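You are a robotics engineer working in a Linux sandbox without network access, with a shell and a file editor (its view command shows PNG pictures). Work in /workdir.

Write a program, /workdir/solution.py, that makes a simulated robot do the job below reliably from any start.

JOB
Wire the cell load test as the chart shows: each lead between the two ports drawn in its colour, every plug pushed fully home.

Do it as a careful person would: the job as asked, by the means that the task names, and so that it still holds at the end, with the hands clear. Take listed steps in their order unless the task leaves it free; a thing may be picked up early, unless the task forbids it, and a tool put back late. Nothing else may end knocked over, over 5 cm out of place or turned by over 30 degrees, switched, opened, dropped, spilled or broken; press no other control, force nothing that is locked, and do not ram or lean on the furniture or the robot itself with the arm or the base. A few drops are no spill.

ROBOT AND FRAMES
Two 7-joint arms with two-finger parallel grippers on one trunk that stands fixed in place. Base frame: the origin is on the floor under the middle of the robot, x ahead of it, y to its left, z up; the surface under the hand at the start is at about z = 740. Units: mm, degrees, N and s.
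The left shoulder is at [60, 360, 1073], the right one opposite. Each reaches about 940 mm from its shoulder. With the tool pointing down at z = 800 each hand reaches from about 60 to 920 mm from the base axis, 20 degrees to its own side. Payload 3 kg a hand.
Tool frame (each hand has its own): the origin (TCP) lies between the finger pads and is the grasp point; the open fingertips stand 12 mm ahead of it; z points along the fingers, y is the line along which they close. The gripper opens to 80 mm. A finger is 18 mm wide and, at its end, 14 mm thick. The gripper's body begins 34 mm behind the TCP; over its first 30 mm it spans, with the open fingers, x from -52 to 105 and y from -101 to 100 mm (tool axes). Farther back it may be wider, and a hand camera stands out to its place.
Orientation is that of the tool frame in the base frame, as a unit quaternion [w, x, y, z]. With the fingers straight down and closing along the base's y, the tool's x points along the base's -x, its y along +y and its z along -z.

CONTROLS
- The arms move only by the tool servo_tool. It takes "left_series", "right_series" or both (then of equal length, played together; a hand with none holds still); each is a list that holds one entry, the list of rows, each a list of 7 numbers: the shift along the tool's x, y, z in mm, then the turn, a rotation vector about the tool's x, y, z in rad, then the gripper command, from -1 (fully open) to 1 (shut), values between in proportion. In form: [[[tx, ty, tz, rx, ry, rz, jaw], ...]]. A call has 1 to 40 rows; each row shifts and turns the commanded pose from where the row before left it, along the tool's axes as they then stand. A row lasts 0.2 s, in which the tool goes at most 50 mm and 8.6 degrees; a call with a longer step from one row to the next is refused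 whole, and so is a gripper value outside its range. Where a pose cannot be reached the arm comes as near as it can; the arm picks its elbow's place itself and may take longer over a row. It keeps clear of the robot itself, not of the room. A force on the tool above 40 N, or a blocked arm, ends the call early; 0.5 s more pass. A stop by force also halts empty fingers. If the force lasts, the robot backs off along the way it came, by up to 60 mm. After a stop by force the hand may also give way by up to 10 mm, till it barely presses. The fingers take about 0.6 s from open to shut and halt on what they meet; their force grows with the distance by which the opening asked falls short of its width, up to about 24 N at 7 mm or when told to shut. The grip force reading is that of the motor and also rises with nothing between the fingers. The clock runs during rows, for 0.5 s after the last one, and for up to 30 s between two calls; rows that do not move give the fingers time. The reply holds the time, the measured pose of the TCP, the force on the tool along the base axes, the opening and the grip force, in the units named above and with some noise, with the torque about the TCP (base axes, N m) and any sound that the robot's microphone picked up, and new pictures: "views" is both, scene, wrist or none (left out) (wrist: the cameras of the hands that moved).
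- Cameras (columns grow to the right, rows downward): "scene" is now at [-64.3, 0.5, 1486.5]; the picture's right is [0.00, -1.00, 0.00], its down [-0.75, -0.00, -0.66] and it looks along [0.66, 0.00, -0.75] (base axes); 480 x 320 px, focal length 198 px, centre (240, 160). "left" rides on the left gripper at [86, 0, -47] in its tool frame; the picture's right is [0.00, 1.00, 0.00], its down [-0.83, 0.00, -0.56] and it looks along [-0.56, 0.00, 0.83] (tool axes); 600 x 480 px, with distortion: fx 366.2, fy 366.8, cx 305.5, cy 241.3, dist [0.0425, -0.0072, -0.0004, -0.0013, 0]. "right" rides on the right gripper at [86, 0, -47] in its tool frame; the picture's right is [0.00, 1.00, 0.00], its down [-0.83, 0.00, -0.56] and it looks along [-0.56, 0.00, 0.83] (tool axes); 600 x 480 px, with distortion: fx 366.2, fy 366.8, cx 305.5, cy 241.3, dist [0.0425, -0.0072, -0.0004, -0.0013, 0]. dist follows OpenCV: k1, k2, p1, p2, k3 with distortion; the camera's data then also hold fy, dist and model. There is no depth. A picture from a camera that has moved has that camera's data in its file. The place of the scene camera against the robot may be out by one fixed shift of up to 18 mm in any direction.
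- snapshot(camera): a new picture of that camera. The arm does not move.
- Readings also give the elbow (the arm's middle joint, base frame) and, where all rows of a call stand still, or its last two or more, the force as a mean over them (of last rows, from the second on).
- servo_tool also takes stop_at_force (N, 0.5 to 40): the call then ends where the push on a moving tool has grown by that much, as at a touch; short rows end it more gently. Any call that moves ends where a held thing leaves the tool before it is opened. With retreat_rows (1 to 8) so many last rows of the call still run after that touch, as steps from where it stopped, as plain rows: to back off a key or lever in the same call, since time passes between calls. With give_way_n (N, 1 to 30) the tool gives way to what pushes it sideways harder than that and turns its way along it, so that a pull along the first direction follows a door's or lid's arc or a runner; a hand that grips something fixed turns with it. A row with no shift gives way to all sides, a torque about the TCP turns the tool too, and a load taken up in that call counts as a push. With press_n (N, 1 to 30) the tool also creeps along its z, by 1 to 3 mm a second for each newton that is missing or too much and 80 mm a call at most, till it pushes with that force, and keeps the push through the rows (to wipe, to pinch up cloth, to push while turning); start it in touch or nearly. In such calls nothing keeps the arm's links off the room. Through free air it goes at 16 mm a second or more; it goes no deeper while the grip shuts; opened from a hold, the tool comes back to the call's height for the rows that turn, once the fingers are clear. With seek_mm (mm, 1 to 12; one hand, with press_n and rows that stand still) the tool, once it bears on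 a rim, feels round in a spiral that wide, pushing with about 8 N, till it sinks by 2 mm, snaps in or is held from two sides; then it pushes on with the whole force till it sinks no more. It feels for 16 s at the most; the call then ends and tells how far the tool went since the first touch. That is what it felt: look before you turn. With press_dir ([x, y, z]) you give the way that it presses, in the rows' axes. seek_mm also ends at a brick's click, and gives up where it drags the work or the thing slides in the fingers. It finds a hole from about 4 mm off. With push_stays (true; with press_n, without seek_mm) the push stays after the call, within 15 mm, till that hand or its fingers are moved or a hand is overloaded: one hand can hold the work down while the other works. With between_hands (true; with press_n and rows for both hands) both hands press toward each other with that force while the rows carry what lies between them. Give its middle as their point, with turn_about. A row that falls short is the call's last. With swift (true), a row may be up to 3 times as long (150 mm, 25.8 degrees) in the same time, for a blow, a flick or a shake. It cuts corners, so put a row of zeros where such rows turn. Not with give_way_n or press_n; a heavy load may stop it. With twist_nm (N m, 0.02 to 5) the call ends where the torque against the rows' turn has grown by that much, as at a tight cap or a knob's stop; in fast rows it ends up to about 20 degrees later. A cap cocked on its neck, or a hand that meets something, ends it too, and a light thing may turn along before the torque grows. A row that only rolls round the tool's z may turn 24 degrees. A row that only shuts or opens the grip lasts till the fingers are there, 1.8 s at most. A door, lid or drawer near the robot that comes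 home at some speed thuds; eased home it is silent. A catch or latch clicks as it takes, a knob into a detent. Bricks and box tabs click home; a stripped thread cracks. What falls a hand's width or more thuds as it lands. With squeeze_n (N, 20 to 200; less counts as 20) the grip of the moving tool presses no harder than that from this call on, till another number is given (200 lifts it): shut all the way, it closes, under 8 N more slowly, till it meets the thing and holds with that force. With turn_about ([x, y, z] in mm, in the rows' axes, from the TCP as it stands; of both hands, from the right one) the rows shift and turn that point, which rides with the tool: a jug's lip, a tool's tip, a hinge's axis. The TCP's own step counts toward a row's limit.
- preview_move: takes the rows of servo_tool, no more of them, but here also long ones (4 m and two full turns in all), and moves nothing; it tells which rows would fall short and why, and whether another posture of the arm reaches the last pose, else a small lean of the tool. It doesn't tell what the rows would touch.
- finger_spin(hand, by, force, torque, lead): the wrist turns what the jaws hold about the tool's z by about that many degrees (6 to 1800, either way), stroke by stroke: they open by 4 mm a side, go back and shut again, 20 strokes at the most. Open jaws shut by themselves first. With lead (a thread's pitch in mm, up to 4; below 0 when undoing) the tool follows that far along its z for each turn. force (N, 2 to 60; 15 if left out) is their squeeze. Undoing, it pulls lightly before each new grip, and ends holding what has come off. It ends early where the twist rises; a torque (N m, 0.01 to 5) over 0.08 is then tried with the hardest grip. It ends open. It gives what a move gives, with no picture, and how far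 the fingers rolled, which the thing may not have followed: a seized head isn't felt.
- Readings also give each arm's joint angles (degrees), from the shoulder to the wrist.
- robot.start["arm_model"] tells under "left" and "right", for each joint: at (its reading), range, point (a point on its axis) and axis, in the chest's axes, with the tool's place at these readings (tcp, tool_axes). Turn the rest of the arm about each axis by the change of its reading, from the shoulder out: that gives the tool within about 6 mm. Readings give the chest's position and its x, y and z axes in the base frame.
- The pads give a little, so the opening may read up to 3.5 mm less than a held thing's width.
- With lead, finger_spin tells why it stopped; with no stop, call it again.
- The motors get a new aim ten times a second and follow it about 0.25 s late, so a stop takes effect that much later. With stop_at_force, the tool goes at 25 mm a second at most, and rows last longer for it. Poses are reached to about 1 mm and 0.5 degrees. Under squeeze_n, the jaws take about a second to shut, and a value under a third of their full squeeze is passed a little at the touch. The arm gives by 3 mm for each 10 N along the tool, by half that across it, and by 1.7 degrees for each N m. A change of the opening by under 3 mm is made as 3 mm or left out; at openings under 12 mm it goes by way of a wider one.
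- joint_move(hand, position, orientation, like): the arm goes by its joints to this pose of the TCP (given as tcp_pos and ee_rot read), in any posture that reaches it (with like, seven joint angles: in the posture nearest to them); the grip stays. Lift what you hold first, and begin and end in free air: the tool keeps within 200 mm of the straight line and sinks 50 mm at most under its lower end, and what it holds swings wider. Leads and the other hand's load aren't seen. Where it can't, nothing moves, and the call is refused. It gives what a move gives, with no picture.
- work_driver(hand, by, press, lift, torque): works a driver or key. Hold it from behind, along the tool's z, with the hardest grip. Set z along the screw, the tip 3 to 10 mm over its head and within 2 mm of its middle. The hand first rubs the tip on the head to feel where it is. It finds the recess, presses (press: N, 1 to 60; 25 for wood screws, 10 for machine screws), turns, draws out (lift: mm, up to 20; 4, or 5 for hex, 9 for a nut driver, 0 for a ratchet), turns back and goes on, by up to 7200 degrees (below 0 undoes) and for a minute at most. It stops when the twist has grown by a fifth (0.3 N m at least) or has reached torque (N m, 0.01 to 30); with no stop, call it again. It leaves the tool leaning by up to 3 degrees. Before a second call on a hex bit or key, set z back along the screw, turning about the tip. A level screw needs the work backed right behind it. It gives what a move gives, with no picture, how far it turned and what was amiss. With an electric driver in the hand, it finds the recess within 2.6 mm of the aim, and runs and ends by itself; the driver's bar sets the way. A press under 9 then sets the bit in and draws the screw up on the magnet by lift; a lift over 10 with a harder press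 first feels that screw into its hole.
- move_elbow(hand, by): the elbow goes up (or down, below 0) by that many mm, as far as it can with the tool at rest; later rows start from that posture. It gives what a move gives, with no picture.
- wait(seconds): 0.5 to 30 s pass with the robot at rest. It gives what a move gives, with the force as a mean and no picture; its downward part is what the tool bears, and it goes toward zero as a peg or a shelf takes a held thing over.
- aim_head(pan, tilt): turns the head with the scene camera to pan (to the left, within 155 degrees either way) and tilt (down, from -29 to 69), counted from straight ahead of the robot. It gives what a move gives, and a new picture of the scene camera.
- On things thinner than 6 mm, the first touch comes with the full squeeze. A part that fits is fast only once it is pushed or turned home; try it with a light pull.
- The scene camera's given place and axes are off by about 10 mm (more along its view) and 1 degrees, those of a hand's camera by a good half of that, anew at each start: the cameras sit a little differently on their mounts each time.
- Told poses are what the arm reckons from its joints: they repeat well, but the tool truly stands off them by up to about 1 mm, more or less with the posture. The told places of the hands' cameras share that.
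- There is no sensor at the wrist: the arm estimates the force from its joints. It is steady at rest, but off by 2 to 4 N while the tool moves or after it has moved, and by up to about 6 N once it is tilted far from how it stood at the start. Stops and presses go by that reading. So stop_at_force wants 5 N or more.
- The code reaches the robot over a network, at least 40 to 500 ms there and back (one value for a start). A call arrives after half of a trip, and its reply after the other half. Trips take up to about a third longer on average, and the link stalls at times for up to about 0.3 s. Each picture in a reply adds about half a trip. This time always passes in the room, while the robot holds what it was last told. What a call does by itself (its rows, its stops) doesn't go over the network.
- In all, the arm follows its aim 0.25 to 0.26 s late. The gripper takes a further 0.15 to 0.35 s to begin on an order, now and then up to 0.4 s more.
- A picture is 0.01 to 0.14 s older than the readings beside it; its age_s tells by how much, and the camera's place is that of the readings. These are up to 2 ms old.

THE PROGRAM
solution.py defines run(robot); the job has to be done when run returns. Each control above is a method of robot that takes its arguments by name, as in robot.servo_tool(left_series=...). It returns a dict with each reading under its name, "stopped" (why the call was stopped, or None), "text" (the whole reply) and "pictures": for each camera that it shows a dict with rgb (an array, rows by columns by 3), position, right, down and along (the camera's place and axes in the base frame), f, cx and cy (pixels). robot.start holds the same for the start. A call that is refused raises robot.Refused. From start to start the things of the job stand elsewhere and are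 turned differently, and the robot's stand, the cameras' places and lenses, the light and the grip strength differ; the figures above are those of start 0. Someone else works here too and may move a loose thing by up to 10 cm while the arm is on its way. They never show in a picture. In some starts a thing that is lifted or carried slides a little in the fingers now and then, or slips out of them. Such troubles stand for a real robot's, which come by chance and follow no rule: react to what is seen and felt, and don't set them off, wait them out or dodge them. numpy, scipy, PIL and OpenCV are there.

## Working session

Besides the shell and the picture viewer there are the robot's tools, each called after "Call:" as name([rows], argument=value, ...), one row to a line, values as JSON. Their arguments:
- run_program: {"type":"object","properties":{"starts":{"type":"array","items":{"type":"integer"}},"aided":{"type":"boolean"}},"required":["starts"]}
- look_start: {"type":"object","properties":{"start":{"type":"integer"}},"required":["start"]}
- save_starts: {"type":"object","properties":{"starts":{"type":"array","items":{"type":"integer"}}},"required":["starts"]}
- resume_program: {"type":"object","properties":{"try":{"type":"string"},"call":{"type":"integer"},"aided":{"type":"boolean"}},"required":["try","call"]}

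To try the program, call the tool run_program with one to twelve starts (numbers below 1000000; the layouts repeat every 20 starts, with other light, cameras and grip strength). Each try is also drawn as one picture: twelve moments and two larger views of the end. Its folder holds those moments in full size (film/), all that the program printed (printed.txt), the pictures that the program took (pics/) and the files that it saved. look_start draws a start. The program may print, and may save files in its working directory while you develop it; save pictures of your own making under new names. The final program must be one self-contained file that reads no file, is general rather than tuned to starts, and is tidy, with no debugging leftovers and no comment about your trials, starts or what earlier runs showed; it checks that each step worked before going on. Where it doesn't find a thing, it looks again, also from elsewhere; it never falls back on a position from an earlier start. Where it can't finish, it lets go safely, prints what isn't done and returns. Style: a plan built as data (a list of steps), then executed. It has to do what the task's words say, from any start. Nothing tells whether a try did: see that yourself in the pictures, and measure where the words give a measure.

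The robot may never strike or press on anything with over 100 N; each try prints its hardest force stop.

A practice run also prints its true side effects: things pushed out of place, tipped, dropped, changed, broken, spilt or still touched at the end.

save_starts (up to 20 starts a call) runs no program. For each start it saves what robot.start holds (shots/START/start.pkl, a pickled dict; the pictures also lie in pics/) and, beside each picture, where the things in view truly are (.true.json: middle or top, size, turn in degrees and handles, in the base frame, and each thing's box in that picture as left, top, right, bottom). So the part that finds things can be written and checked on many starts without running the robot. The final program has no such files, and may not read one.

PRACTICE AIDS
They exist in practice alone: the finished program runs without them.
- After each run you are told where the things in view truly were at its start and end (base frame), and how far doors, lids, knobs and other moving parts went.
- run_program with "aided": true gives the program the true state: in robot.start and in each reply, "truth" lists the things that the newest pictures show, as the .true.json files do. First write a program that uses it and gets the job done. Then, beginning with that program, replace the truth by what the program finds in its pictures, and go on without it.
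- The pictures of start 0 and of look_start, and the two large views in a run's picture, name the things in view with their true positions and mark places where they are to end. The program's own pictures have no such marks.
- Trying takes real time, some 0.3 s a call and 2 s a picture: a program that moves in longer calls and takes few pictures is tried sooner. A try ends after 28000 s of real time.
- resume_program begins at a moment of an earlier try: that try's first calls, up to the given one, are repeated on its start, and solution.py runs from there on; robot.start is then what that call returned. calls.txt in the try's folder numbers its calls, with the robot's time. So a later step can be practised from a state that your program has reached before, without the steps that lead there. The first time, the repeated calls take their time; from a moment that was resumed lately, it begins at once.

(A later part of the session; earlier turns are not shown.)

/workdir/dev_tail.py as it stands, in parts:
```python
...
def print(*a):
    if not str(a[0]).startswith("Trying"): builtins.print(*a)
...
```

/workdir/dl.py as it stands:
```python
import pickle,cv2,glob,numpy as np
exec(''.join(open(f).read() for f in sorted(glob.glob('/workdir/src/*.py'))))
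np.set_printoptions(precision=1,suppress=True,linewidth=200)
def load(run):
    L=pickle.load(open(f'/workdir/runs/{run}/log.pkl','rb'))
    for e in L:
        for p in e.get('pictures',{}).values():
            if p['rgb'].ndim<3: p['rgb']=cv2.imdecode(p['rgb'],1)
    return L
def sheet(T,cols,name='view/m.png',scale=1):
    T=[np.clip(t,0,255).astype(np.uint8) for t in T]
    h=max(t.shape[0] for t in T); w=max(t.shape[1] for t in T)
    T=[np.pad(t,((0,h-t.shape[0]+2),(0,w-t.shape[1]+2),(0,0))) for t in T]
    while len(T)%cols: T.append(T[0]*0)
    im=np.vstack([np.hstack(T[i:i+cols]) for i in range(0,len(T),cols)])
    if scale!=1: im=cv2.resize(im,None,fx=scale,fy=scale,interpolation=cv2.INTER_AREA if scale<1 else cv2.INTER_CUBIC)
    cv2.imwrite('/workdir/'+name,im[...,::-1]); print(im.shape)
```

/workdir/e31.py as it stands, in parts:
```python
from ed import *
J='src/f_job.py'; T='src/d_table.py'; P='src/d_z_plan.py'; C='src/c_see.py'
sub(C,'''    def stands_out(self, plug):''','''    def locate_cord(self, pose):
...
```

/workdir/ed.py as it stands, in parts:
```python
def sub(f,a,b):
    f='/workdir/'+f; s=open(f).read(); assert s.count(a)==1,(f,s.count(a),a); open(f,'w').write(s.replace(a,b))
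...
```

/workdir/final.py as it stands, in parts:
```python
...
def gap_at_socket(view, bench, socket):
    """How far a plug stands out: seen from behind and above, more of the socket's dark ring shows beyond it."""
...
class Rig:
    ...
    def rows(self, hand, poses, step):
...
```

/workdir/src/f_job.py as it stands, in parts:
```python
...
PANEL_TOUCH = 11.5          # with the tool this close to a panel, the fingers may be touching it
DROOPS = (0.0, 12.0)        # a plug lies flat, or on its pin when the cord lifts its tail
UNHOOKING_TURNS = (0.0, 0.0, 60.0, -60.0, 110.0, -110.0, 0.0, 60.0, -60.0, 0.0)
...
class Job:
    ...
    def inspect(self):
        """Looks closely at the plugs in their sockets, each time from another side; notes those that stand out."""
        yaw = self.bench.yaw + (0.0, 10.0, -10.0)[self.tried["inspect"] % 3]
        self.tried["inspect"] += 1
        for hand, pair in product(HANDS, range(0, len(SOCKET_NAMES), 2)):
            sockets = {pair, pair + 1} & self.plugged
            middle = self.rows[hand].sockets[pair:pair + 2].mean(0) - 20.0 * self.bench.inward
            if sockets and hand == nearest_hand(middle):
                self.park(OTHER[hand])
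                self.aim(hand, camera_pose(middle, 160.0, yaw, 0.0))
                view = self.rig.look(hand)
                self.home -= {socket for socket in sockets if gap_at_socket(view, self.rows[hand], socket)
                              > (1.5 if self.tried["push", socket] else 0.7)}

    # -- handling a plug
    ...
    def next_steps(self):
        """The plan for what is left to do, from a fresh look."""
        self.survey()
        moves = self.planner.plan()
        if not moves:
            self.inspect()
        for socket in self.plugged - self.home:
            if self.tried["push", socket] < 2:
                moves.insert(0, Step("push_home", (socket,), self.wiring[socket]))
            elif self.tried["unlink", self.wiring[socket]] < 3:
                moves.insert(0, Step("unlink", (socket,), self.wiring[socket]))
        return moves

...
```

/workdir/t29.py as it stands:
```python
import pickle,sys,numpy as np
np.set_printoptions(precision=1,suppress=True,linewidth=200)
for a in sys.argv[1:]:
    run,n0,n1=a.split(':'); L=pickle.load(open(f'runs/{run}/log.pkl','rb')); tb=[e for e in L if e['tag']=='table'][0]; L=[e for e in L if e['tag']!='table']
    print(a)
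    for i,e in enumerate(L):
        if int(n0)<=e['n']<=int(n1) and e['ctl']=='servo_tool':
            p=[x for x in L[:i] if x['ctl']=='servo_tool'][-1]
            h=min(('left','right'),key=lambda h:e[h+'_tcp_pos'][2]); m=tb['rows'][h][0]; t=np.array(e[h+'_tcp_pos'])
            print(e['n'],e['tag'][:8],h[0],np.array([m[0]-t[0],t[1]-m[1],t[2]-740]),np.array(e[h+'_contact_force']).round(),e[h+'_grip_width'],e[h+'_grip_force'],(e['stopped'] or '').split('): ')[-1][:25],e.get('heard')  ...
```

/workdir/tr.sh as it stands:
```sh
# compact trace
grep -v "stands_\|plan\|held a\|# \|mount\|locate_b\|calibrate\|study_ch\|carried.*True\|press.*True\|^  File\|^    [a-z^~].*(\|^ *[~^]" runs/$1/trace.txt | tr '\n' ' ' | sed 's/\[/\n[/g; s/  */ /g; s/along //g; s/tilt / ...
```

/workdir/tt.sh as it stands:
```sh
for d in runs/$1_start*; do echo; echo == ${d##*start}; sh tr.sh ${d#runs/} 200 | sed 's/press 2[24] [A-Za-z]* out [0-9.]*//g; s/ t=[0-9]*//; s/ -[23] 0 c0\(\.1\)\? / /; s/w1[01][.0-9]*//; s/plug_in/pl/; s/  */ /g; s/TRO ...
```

View /workdir/runs/041_start171/film.png

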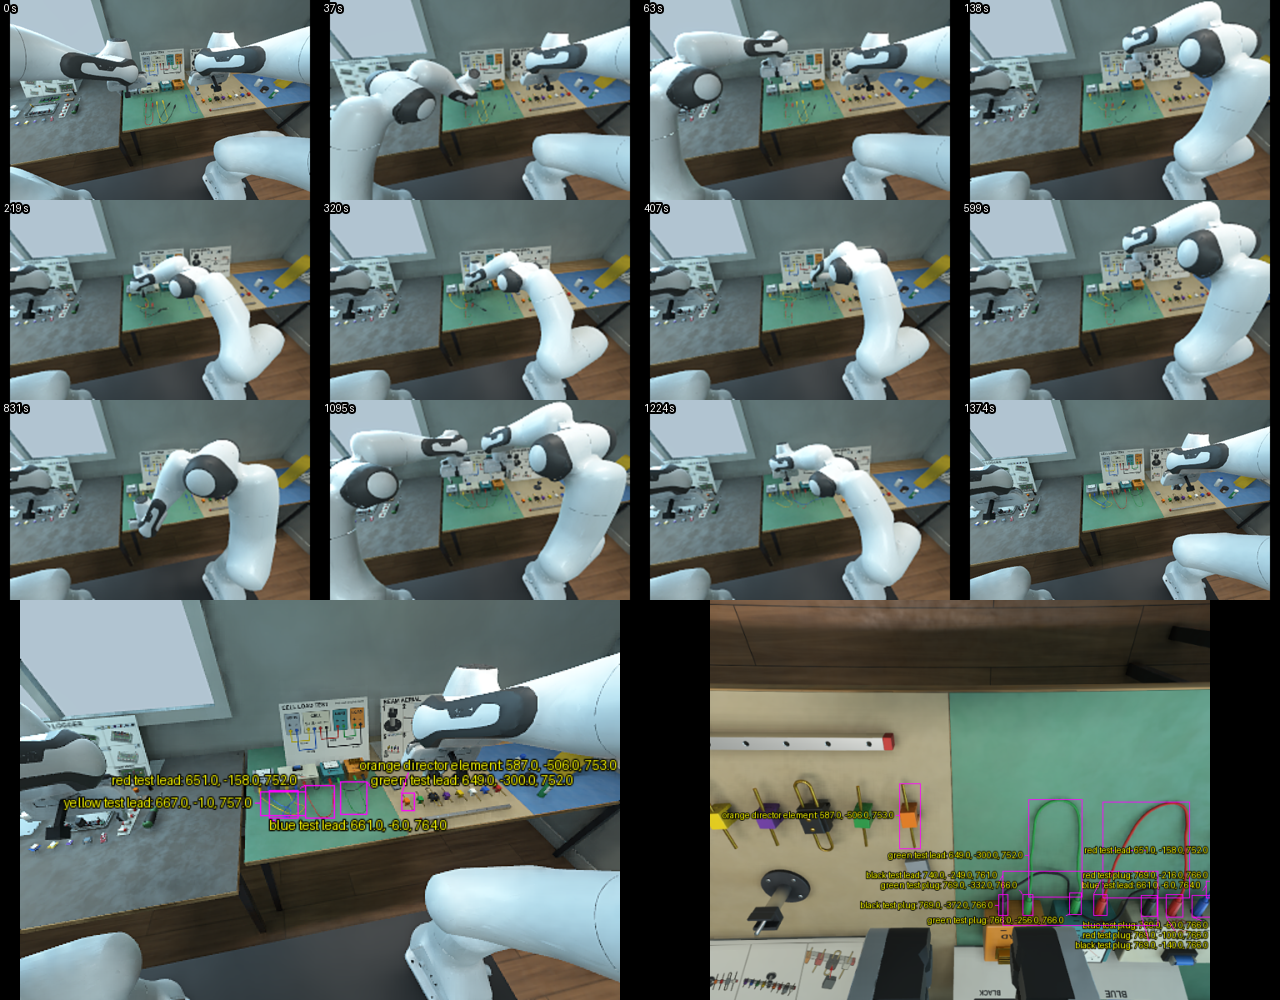

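```bash
cd /workdir && cat t28.py; grep -n "def gap_at_socket" -A28 src/*.py | cut -d- -f3- | head -50; python3 - <<'E'
import pickle,cv2,numpy as np
L=pickle.load(open('runs/041_start171/log.pkl','rb'))
S=[e for e in L if e['tag']=='inspect' and e['ctl']=='snapshot']
print([e['n'] for e in S])
ims=[cv2.imdecode(list(e['pictures'].values())[0]['rgb'],1)[...,::-1] for e in S]
a=[cv2.resize(ims[i][120:360,120:480],None,fx=1.7,fy=1.7,interpolation=cv2.INTER_CUBIC) for i in (2,3,4,8)]
cv2.imwrite('view/m.png',np.vstack([np.hstack(a[:2]),np.hstack(a[2:])]))
E
python3 t29.py 041_start171:362:372 041_start171:422:430
```

```text
from dl import *
import sys
T=[]
for a in sys.argv[1:]:
    run,_,sel=a.partition(':'); L=load(run)
    for n in map(int,sel.split(',')):
        e=next(e for e in L if e.get('pictures') and e['n']>=n)
        im=np.ascontiguousarray(list(e['pictures'].values())[0]['rgb']).copy(); cv2.putText(im,f"{run[-2:]}:{e['n']} {e['tag']}",(5,30),0,.9,(255,255,255),2); T.append(im)
sheet(T,min(len(T),4),scale=.62 if len(T)>2 else .9)
src/b_bench.py:73:def gap_at_socket(view, bench, socket):
    """How far a plug stands out: seen from behind and above, more of the socket's dark ring shows beyond it."""
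    out, aside = np.arange(12.0, -4.0, -0.2), np.arange(-2.5, 2.6, 0.5)
    top = bench.sockets[socket] - out[:, None, None] * bench.inward + aside[:, None] * bench.leftward + 5.6 * UP
    light = view.sample(top)[..., 1].mean(1) + 4.0
    change, out = (light[5:] - light[:-5]) / (light[5:] + light[:-5]), out[5:] + 0.5
    rim = out[np.argmax(change - 2.0 * (out > 0.3))]
    end = np.argmin(change + 2.0 * (out <= rim))
    return out[end] - rim - 1.4 if change[end] < -0.18 else 0.0


def sight_sockets(view, bench, reach):
    """Pixels of the free sockets that the view shows well, by their number."""
    found = {}
    for index, socket in enumerate(bench.sockets):
        ray = socket - view.position
        if view.shows(socket, 10) and np.linalg.norm(ray) < 330 and unit(ray) @ bench.inward > 0.45:
            centre = find_socket(view, bench, socket, reach)
            if centre is not None:
                found[index] = view.project(centre)
    return found


def fit_mount(pictures, bench):
    """A hand camera's mount error and the row's pose as that hand sees it, and the misfit in px."""
    mount = np.zeros(6)
    for reach, least in ((20, 3), (12, 4), (4, 6)):
        sightings = [sight_sockets(View(picture, mount), bench, reach) for picture in pictures]
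        if sum(len(found) >= 2 for found in sightings) < least:
[412, 415, 417, 419, 421, 435, 438, 440, 442, 444]
041_start171:362:372
362 reach_do r [164.5 106.6  45.3] [2. 2. 1.] 16.6 0.0  
363 reach_do r [164.9 106.4  16.7] [1. 1. 1.] 16.6 0.0  
364 pick_up r [164.6 106.3  16.7] [2. 1. 3.] 10.9 29.0  
365 carry r [  45.6 -117.6   47.6] [4. 1. 2.] 10.9 28.5  
366 plug_in r [  45.3 -118.6   35.5] [2. 0. 1.] 10.9 28.9  
367 plug_in r [  21.6 -118.3   36.1] [-7. -2.  4.] 10.9 29.0  
368 press r [  17.5 -118.6   37.1] [-0.  4. -0.] 10.9 29.2 it sank and bears again,  
369 press r [  11.7 -118.4   35.9] [-29.   1.   8.] 10.9 28.8  snap
370 let_go r [  12.2 -119.9   35.2] [-3. -1. -3.] 20.5 0.0  
371 let_go r [  11.2 -117.9  172. ] [2. 3. 1.] 21.1 0.0  
372 survey r [ 162.8 -135.6  276.6] [ 1.  3. -1.] 80.1 0.2  
041_start171:422:430
422 do r [  22.9 -117.6  100.8] [ 0.  2. -0.] 20.8 0.0  
423 reach_do r [  22.4 -118.7   66.1] [1. 1. 2.] 20.8 0.1  
424 reach_do r [  21.9 -117.9   35.6] [2. 1. 2.] 20.8 0.0  
425 do r [  22.  -118.2   35.6] [ 2. -0.  2.] 11.2 29.1  
426 press r [  15.2 -118.3   33.4] [-27.  -2.   6.] 11.2 28.8  
427 let_go r [  13.4 -117.8   36. ] [0. 3. 1.] 21.3 0.1  
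428 let_go r [  13.2 -117.9  169.6] [ 1.  3. -0.] 21.3 0.0  
429 survey r [ 163.  -135.7  277. ] [3. 2. 2.] 80.1 0.0  
430 survey l [163.6 134.3 276. ] [1. 2. 0.] 80.1 0.0  
```

View /workdir/view/m.png

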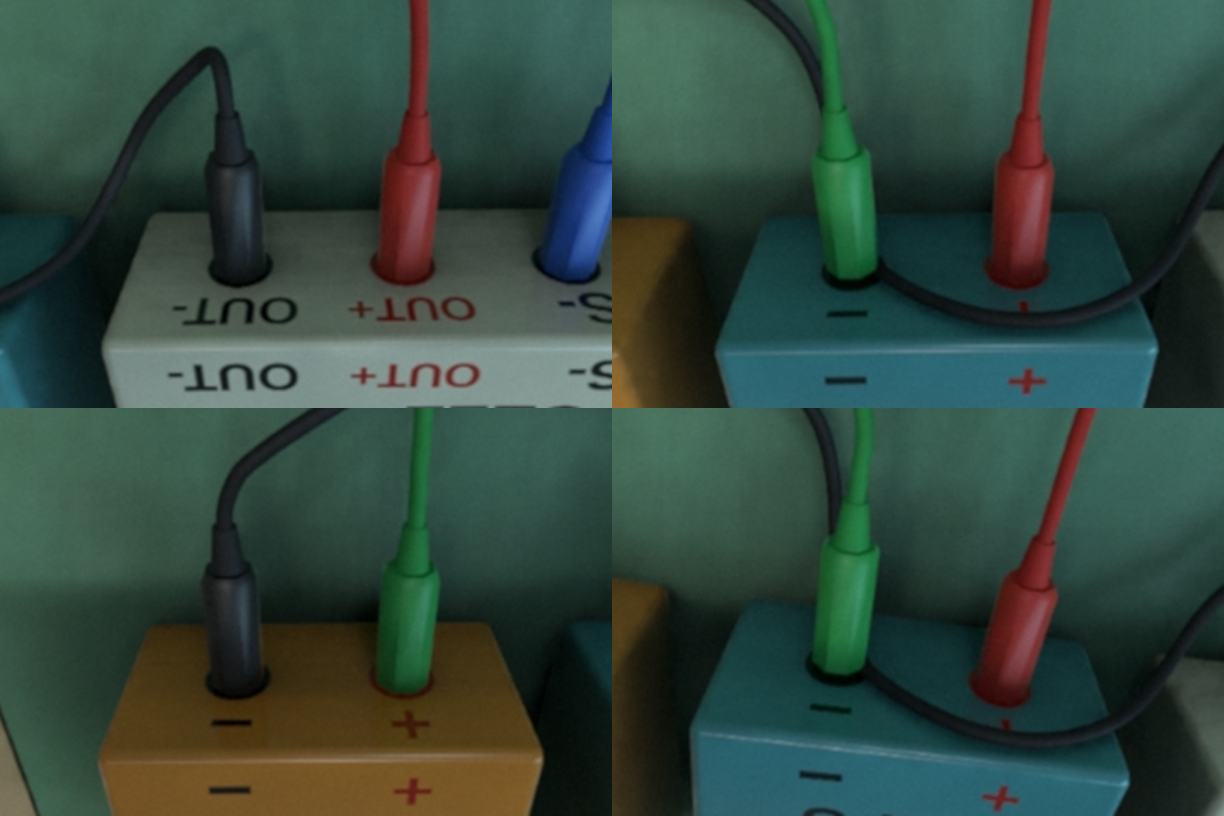

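```bash
cd /workdir && python3 - <<'E'
import glob,re,collections
C=collections.Counter()
for f in sorted(glob.glob('runs/0[34]*_start*/trace.txt')):
    t=open(f).read()
    v=[(int(a),float(b)) for a,b in re.findall(r'stands_out (\d) (-?[\d.]+)',t)]
    for s,g in v: C[round(g,1)+0.0]+=1
    bad={s for s,g in v if g>0.5}
    if bad: print(f.split('/')[1],{s:[g for x,g in v if x==s] for s in bad}, re.findall(r'(push_home \d|unlink \d)',t))
print(sorted(C.items()))
E
sh tt.sh 041 | grep -A1 "== 17[39]\|== 16[28]" | cut -c1-1500
```

```text
030_start85 {6: [0.6]} []
032_start119 {7: [0.6]} []
036_start109 {5: [0.6]} []
038_start132 {4: [0.8, -0.2]} ['push_home 4']
038_start144 {7: [5.0, -0.2]} ['push_home 7', 'push_home 7']
040_start172 {4: [1.4, -0.0]} ['push_home 4']
041_start171 {7: [1.6, 1.4]} ['unlink 9', 'push_home 7']
[(-0.6, 1), (-0.4, 82), (-0.2, 240), (0.0, 240), (0.2, 214), (0.4, 5), (0.6, 3), (0.8, 1), (1.4, 2), (1.6, 1), (5.0, 1)]
== 162
 [47] pl black(76,-73,-22) 5 l  [64] pl black(66,-134,-39) 9 r  [81] shift green(127,213,-32) 8 l  [95] pl yellow(147,-11,-1) 0 l  [112] pl yellow(147,-66,-21) 2 l back8  [130] pl red(100,30,2) 6 r  [147] pl red(94,85,43) 4 l back25  [165] shift green(100,256,-20) 8 l  [179] pl green(225,122,-74) 8 r  [196] pl green(108,59,57) 7 r  [213] draw blue(148,-141,-2) !! the blue lead was held back  [227] draw blue(144,-143,-9) !! the blue lead was held back  [241] draw blue(164,-142,-3)  [254] draw blue(146,-129,-15)  [267] pl blue(200,-116,-21) 1 l back17  [285] pl blue(208,-79,-89) 3 l  [314] withdraw real 497  
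--
== 168
 [47] pl green(123,172,8) 8 r -3 12 c0  [64] pl green(122,145,89) 7 r -3 6 c0  [81] pl yellow(69,19,11) 0 l  [98] pl yellow(43,-9,-77) 2 l -7 0 roll7 c0  [115] pl red(141,80,14) 6 r  [132] pl red(155,120,8) 4 l -3 0 c0.2 back12  [150] draw black(152,10,-12)  [163] draw black(175,-3,-2)  [176] pl black(236,-3,5) 9 r  [193] pl black(183,15,87) 5 l press 30 False out 27.9  [217] push_home 5  [229] shift blue(136,-229,26) 3 r  [243] shift blue(108,-269,-10) 3 r  [257] pl blue(156,53,92) 3 l  [274] shift blue(250,-23,146) 1 r  [288] pl blue(229,227,86) 1 l  [317] withdraw real 503  
--
== 173
 [47] pl yellow(67,-8,-2) 0 l  [64] pl yellow(54,-39,-71) 2 !! in way  [75] pl yellow(54,-37,-72) 2 !! in way  [86] draw yellow(53,-39,-72)  [103] pl yellow(73,60,-55) 2 l -3 0 roll7 c0 MISSING  ['red']  [133] pl black(57,-132,-18) 5 r MISSING  ['red']  [158] pl black(70,-181,-43) 9 r -3 6 c0 MISSING  ['red']  [183] draw green(165,219,18) MISSING  ['red']  [204] pl green(218,187,25) 8 r back18  [226] pl green(164,142,92) 7 r MISSING  ['red']  [254] tow red(89,107,30) !! in way MISSING  ['red']  [273] draw red(88,106,30)  [286] pl red(145,70,34) 6 l  [303] pl red(102,109,57) 4 l back21  [321] pl blue(172,-202,21) 3 r back9  [339] tow blue(16,78,0)  [354] pl blue(227,-197,-74) 3 r  [371] pl blue(225,120,115) 1 r -3 6 c0  [411] withdraw real 628  
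--
== 179
 [47] pl black(84,-76,-32) 5 r  [64] pl black(109,-124,-34) 9 r  [81] shift green(77,209,22) 8 l  [95] pl green(117,141,-3) 8 r  [112] pl green(115,138,80) 7 r  [129] pl yellow(148,-35,-17) 0 l  [146] pl yellow(133,72,-78) 2 l 2 0 c0.1  [167] pl red(94,71,-49) 6 r  [184] draw red(61,95,42)  [197] pl red(113,34,9) 4 !! in way  [208] pl red(111,34,7) 4 !! in way  [219] shift red(110,34,5) 4 r 11 0 c0.8 back46 !! the red lead was held back  [235] draw red(110,34,3)  [248] pl red(143,20,-19) 4 r -3 6 c0.1 press 30 False out 18.4 !! the red plug did not snap into CELL OUT+  [274] pl red(182,110,99) 4 !! in way  [285] pl red(179,110,97) 4 r -10 0 c1 back36 press 30 False out 30.2 !! the red plug did not snap into CELL OUT+  [312] tow red(15,-78,0)  [327] pl red(222,222,124) 4 r -3 6 c0.1  [344] pl red(254,-72,-166) 6 r -3 0 c0.3  [361] pl blue(134,-215,32) 3 r -3 12 c0 back12  [380] push_home 3  [392] shift blue(94,-231,-69) 1 r -3 0 roll7 c0.2  [406] pl blue(114,52,-6) 1 l  [435] withdraw real 768  
```

```bash
cd /workdir && python3 - <<'E'
from ed import *
sub('src/f_job.py','''                self.home -= {socket for socket in sockets if gap_at_socket(view, self.rows[hand], socket)
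                              > (1.5 if self.tried["push", socket] else 0.7)}
''','''                self.home -= {socket for socket in sockets if gap_at_socket(view, self.rows[hand], socket) > WIDEST_GAP}
''')
sub('src/f_job.py','''DROOPS = (''','''WIDEST_GAP = 0.7            # a plug that stands out farther than this is not home
DROOPS = (''')
E
awk 'length>120' src/*.py; python3 res.py 041_start171 432
```

```text
(no output)
```

Call:
resume_program(try="runs/041_start171", call=430)

```text
start 171: the program ran to its end; ended at 1417 s after 42 calls; force stops 0; side effects: none; picture: runs/042_start171/film.png
truly, at the start (base frame, mm): yellow test lead middle [532.0, -145.0, 743.0]; yellow test plug middle [651.0, -122.0, 746.0], turned -97.0 degrees; yellow test plug middle [654.0, -173.0, 746.0], turned -89.0 degrees; blue test lead middle [562.0, -401.0, 743.0]; blue test plug middle [684.0, -390.0, 746.0], turned -97.0 degrees; blue test plug middle [678.0, -441.0, 746.0], turned -97.0 degrees; red test lead middle [524.0, -39.0, 744.0]; red test plug middle [646.0, -32.0, 746.0], turned -98.0 degrees; red test plug middle [639.0, -83.0, 746.0], turned -99.0 degrees; green test lead middle [593.0, -37.0, 743.0]; green test plug middle [716.0, -30.0, 746.0], turned -100.0 degrees; green test plug middle [707.0, -82.0, 746.0], turned -100.0 degrees; black test lead middle [502.0, -167.0, 743.0]; black test plug middle [615.0, -219.0, 746.0], turned -130.0 degrees; black test plug middle [581.0, -259.0, 746.0], turned -121.0 degrees; orange director element middle [587.0, -506.0, 753.0], turned -87.0 degrees
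truly, at the end (base frame, mm): yellow test lead middle [667.0, -1.0, 757.0]; yellow test plug middle [768.0, 96.0, 766.0], turned -90.0 degrees; yellow test plug middle [768.0, -20.0, 766.0], turned 90.0 degrees; blue test lead middle [661.0, -6.0, 764.0]; blue test plug middle [769.0, -60.0, 766.0], turned -90.0 degrees; blue test plug middle [768.0, 56.0, 766.0], turned -90.0 degrees; red test lead middle [651.0, -158.0, 752.0]; red test plug middle [769.0, -100.0, 766.0], turned -90.0 degrees; red test plug middle [769.0, -216.0, 766.0], turned -90.0 degrees; green test lead middle [650.0, -300.0, 752.0]; green test plug middle [768.0, -256.0, 766.0], turned -89.0 degrees; green test plug middle [769.0, -332.0, 766.0], turned -90.0 degrees; black test lead middle [739.0, -249.0, 760.0]; black test plug middle [769.0, -140.0, 766.0], turned -90.0 degrees; black test plug middle [769.0, -372.0, 766.0], turned -75.0 degrees; orange director element middle [587.0, -506.0, 753.0], turned -87.0 degrees
All ten plugs are home as the chart shows.
```

```bash
cd /workdir && cat runs/042_start171/trace.txt | tr '\n' ';' | sed 's/  */ /g'; sh mk.sh; python3 - <<'E'
import pickle,cv2,numpy as np
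L=pickle.load(open('runs/042_start171/log.pkl','rb'))
S=[e for e in L if e['tag']=='inspect' and e['ctl']=='snapshot']
ims=[cv2.imdecode(list(e['pictures'].values())[0]['rgb'],1)[...,::-1] for e in S]
a=[cv2.resize(ims[i][170:330,170:430],None,fx=2,fy=2,interpolation=cv2.INTER_CUBIC) for i in (3,8)]
cv2.imwrite('view/m.png',np.hstack(a))
E
sed -n '/def forget_setbacks/,/def pick_up/p;/def start_afresh/,/def pick_up/p' src/f_job.py | head -20
```

```text
[0 t=1346] restore;[0 t=1346] wire; stands_out 0 0.2; stands_out 1 -0.2; stands_out 2 -0.2; stands_out 3 -0.2; stands_out 4 -0.0; stands_out 5 -0.2; stands_out 6 0.0; stands_out 7 1.6; stands_out 8 -0.0; stands_out 9 -0.0; plan pu-7;[16 t=1367] push_home 7; press 30.0 False out 16.9; stands_out 0 -0.0; stands_out 1 -0.2; stands_out 2 -0.0; stands_out 3 -0.2; stands_out 4 0.0; stands_out 5 -0.2; stands_out 6 0.0; stands_out 7 0.2; stands_out 8 -0.0; stands_out 9 -0.2; plan ;[39 t=1409] withdraw;real 27;    def forget_setbacks(self, plug):
        self.setbacks = [failed for failed in self.setbacks if failed.colour != plug.colour]

    def start_afresh(self, plug):
    def start_afresh(self, plug):
        del self.tried["miss", plug.colour], self.tried["shift", plug.colour]
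        del self.tried["miss", plug.colour], self.tried["shift", plug.colour]
        self.forget_setbacks(plug)
        self.forget_setbacks(plug)


    def pick_up(self, plug, first, suits):
    def pick_up(self, plug, first, suits):
```

View /workdir/view/m.png

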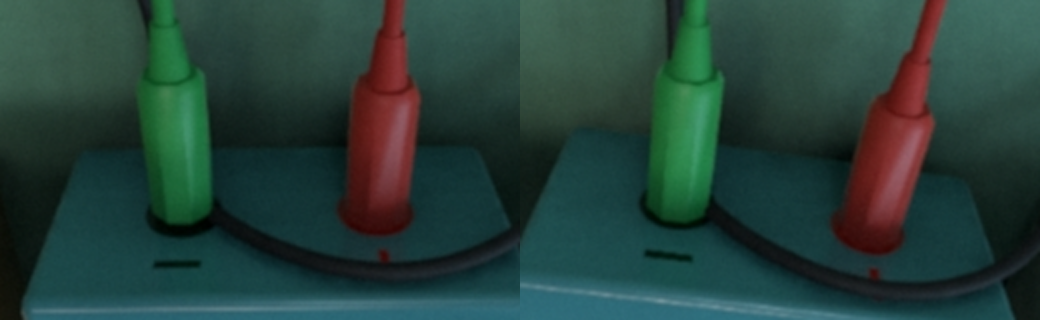

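```bash
cd /workdir && python3 - <<'E'
from ed import *
sub('src/f_job.py','if self.tried["push", socket] < 2:','if self.tried["push", socket] < 3:')
E
sh mk.sh; cat t26.py; grep -B1 -A2 MISSING runs/040_start189/trace.txt | grep "^\[" | head -3; python3 t26.py 040_start189:89 041_start173:133,183
```

```text
from t22 import *
T=[]
for a in sys.argv[1:]:
    run,_,sel=a.partition(':')
    for i,(e,f) in enumerate(tabs(run)):
        if str(e['n']) in sel.split(','):
            t=f(); p=Planner(t,Counter()); s=p.plan(); im=np.ascontiguousarray(t.rgb[:350,::-1][:,80:760].clip(0,255).astype(np.uint8))
            px=lambda q:(int(339-t.bench.left(q)),int(t.bench.out(q)))
            for plug,cr in p.crossings.items():
                tr=t.trail(plug)
                for pl,c,top_ in cr:
                    if top_: cv2.circle(im,px(tr[pl//5].centre),9,{'red':(255,0,0),'yellow':(255,255,0),'green':(0,255,0),'blue':(0,0,255),'black':(0,0,0)}[plug.colour],1)
                cv2.putText(im,f'{min([g.clutter.sum() for g in p.grasps[plug]],default=9):.1f}'+'T'*(plug in p.trapped),px(plug.point(0,-12)),0,.5,(255,255,255),1)
            cv2.putText(im,f'{run[-2:]}:{e["n"]} '+fmt(s[:5]),(5,340),0,.7,(255,255,255),2); T.append(im)
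sheet(T,3 if len(T)>4 else 2,scale=.75 if len(T)>4 else 1)
[89 t=190] plug_in black(134,-113,-6) 9
[114 t=262] plug_in black(113,-65,52) 5
[139 t=322] tow red(145,87,-19)
(704, 1364, 3)
```

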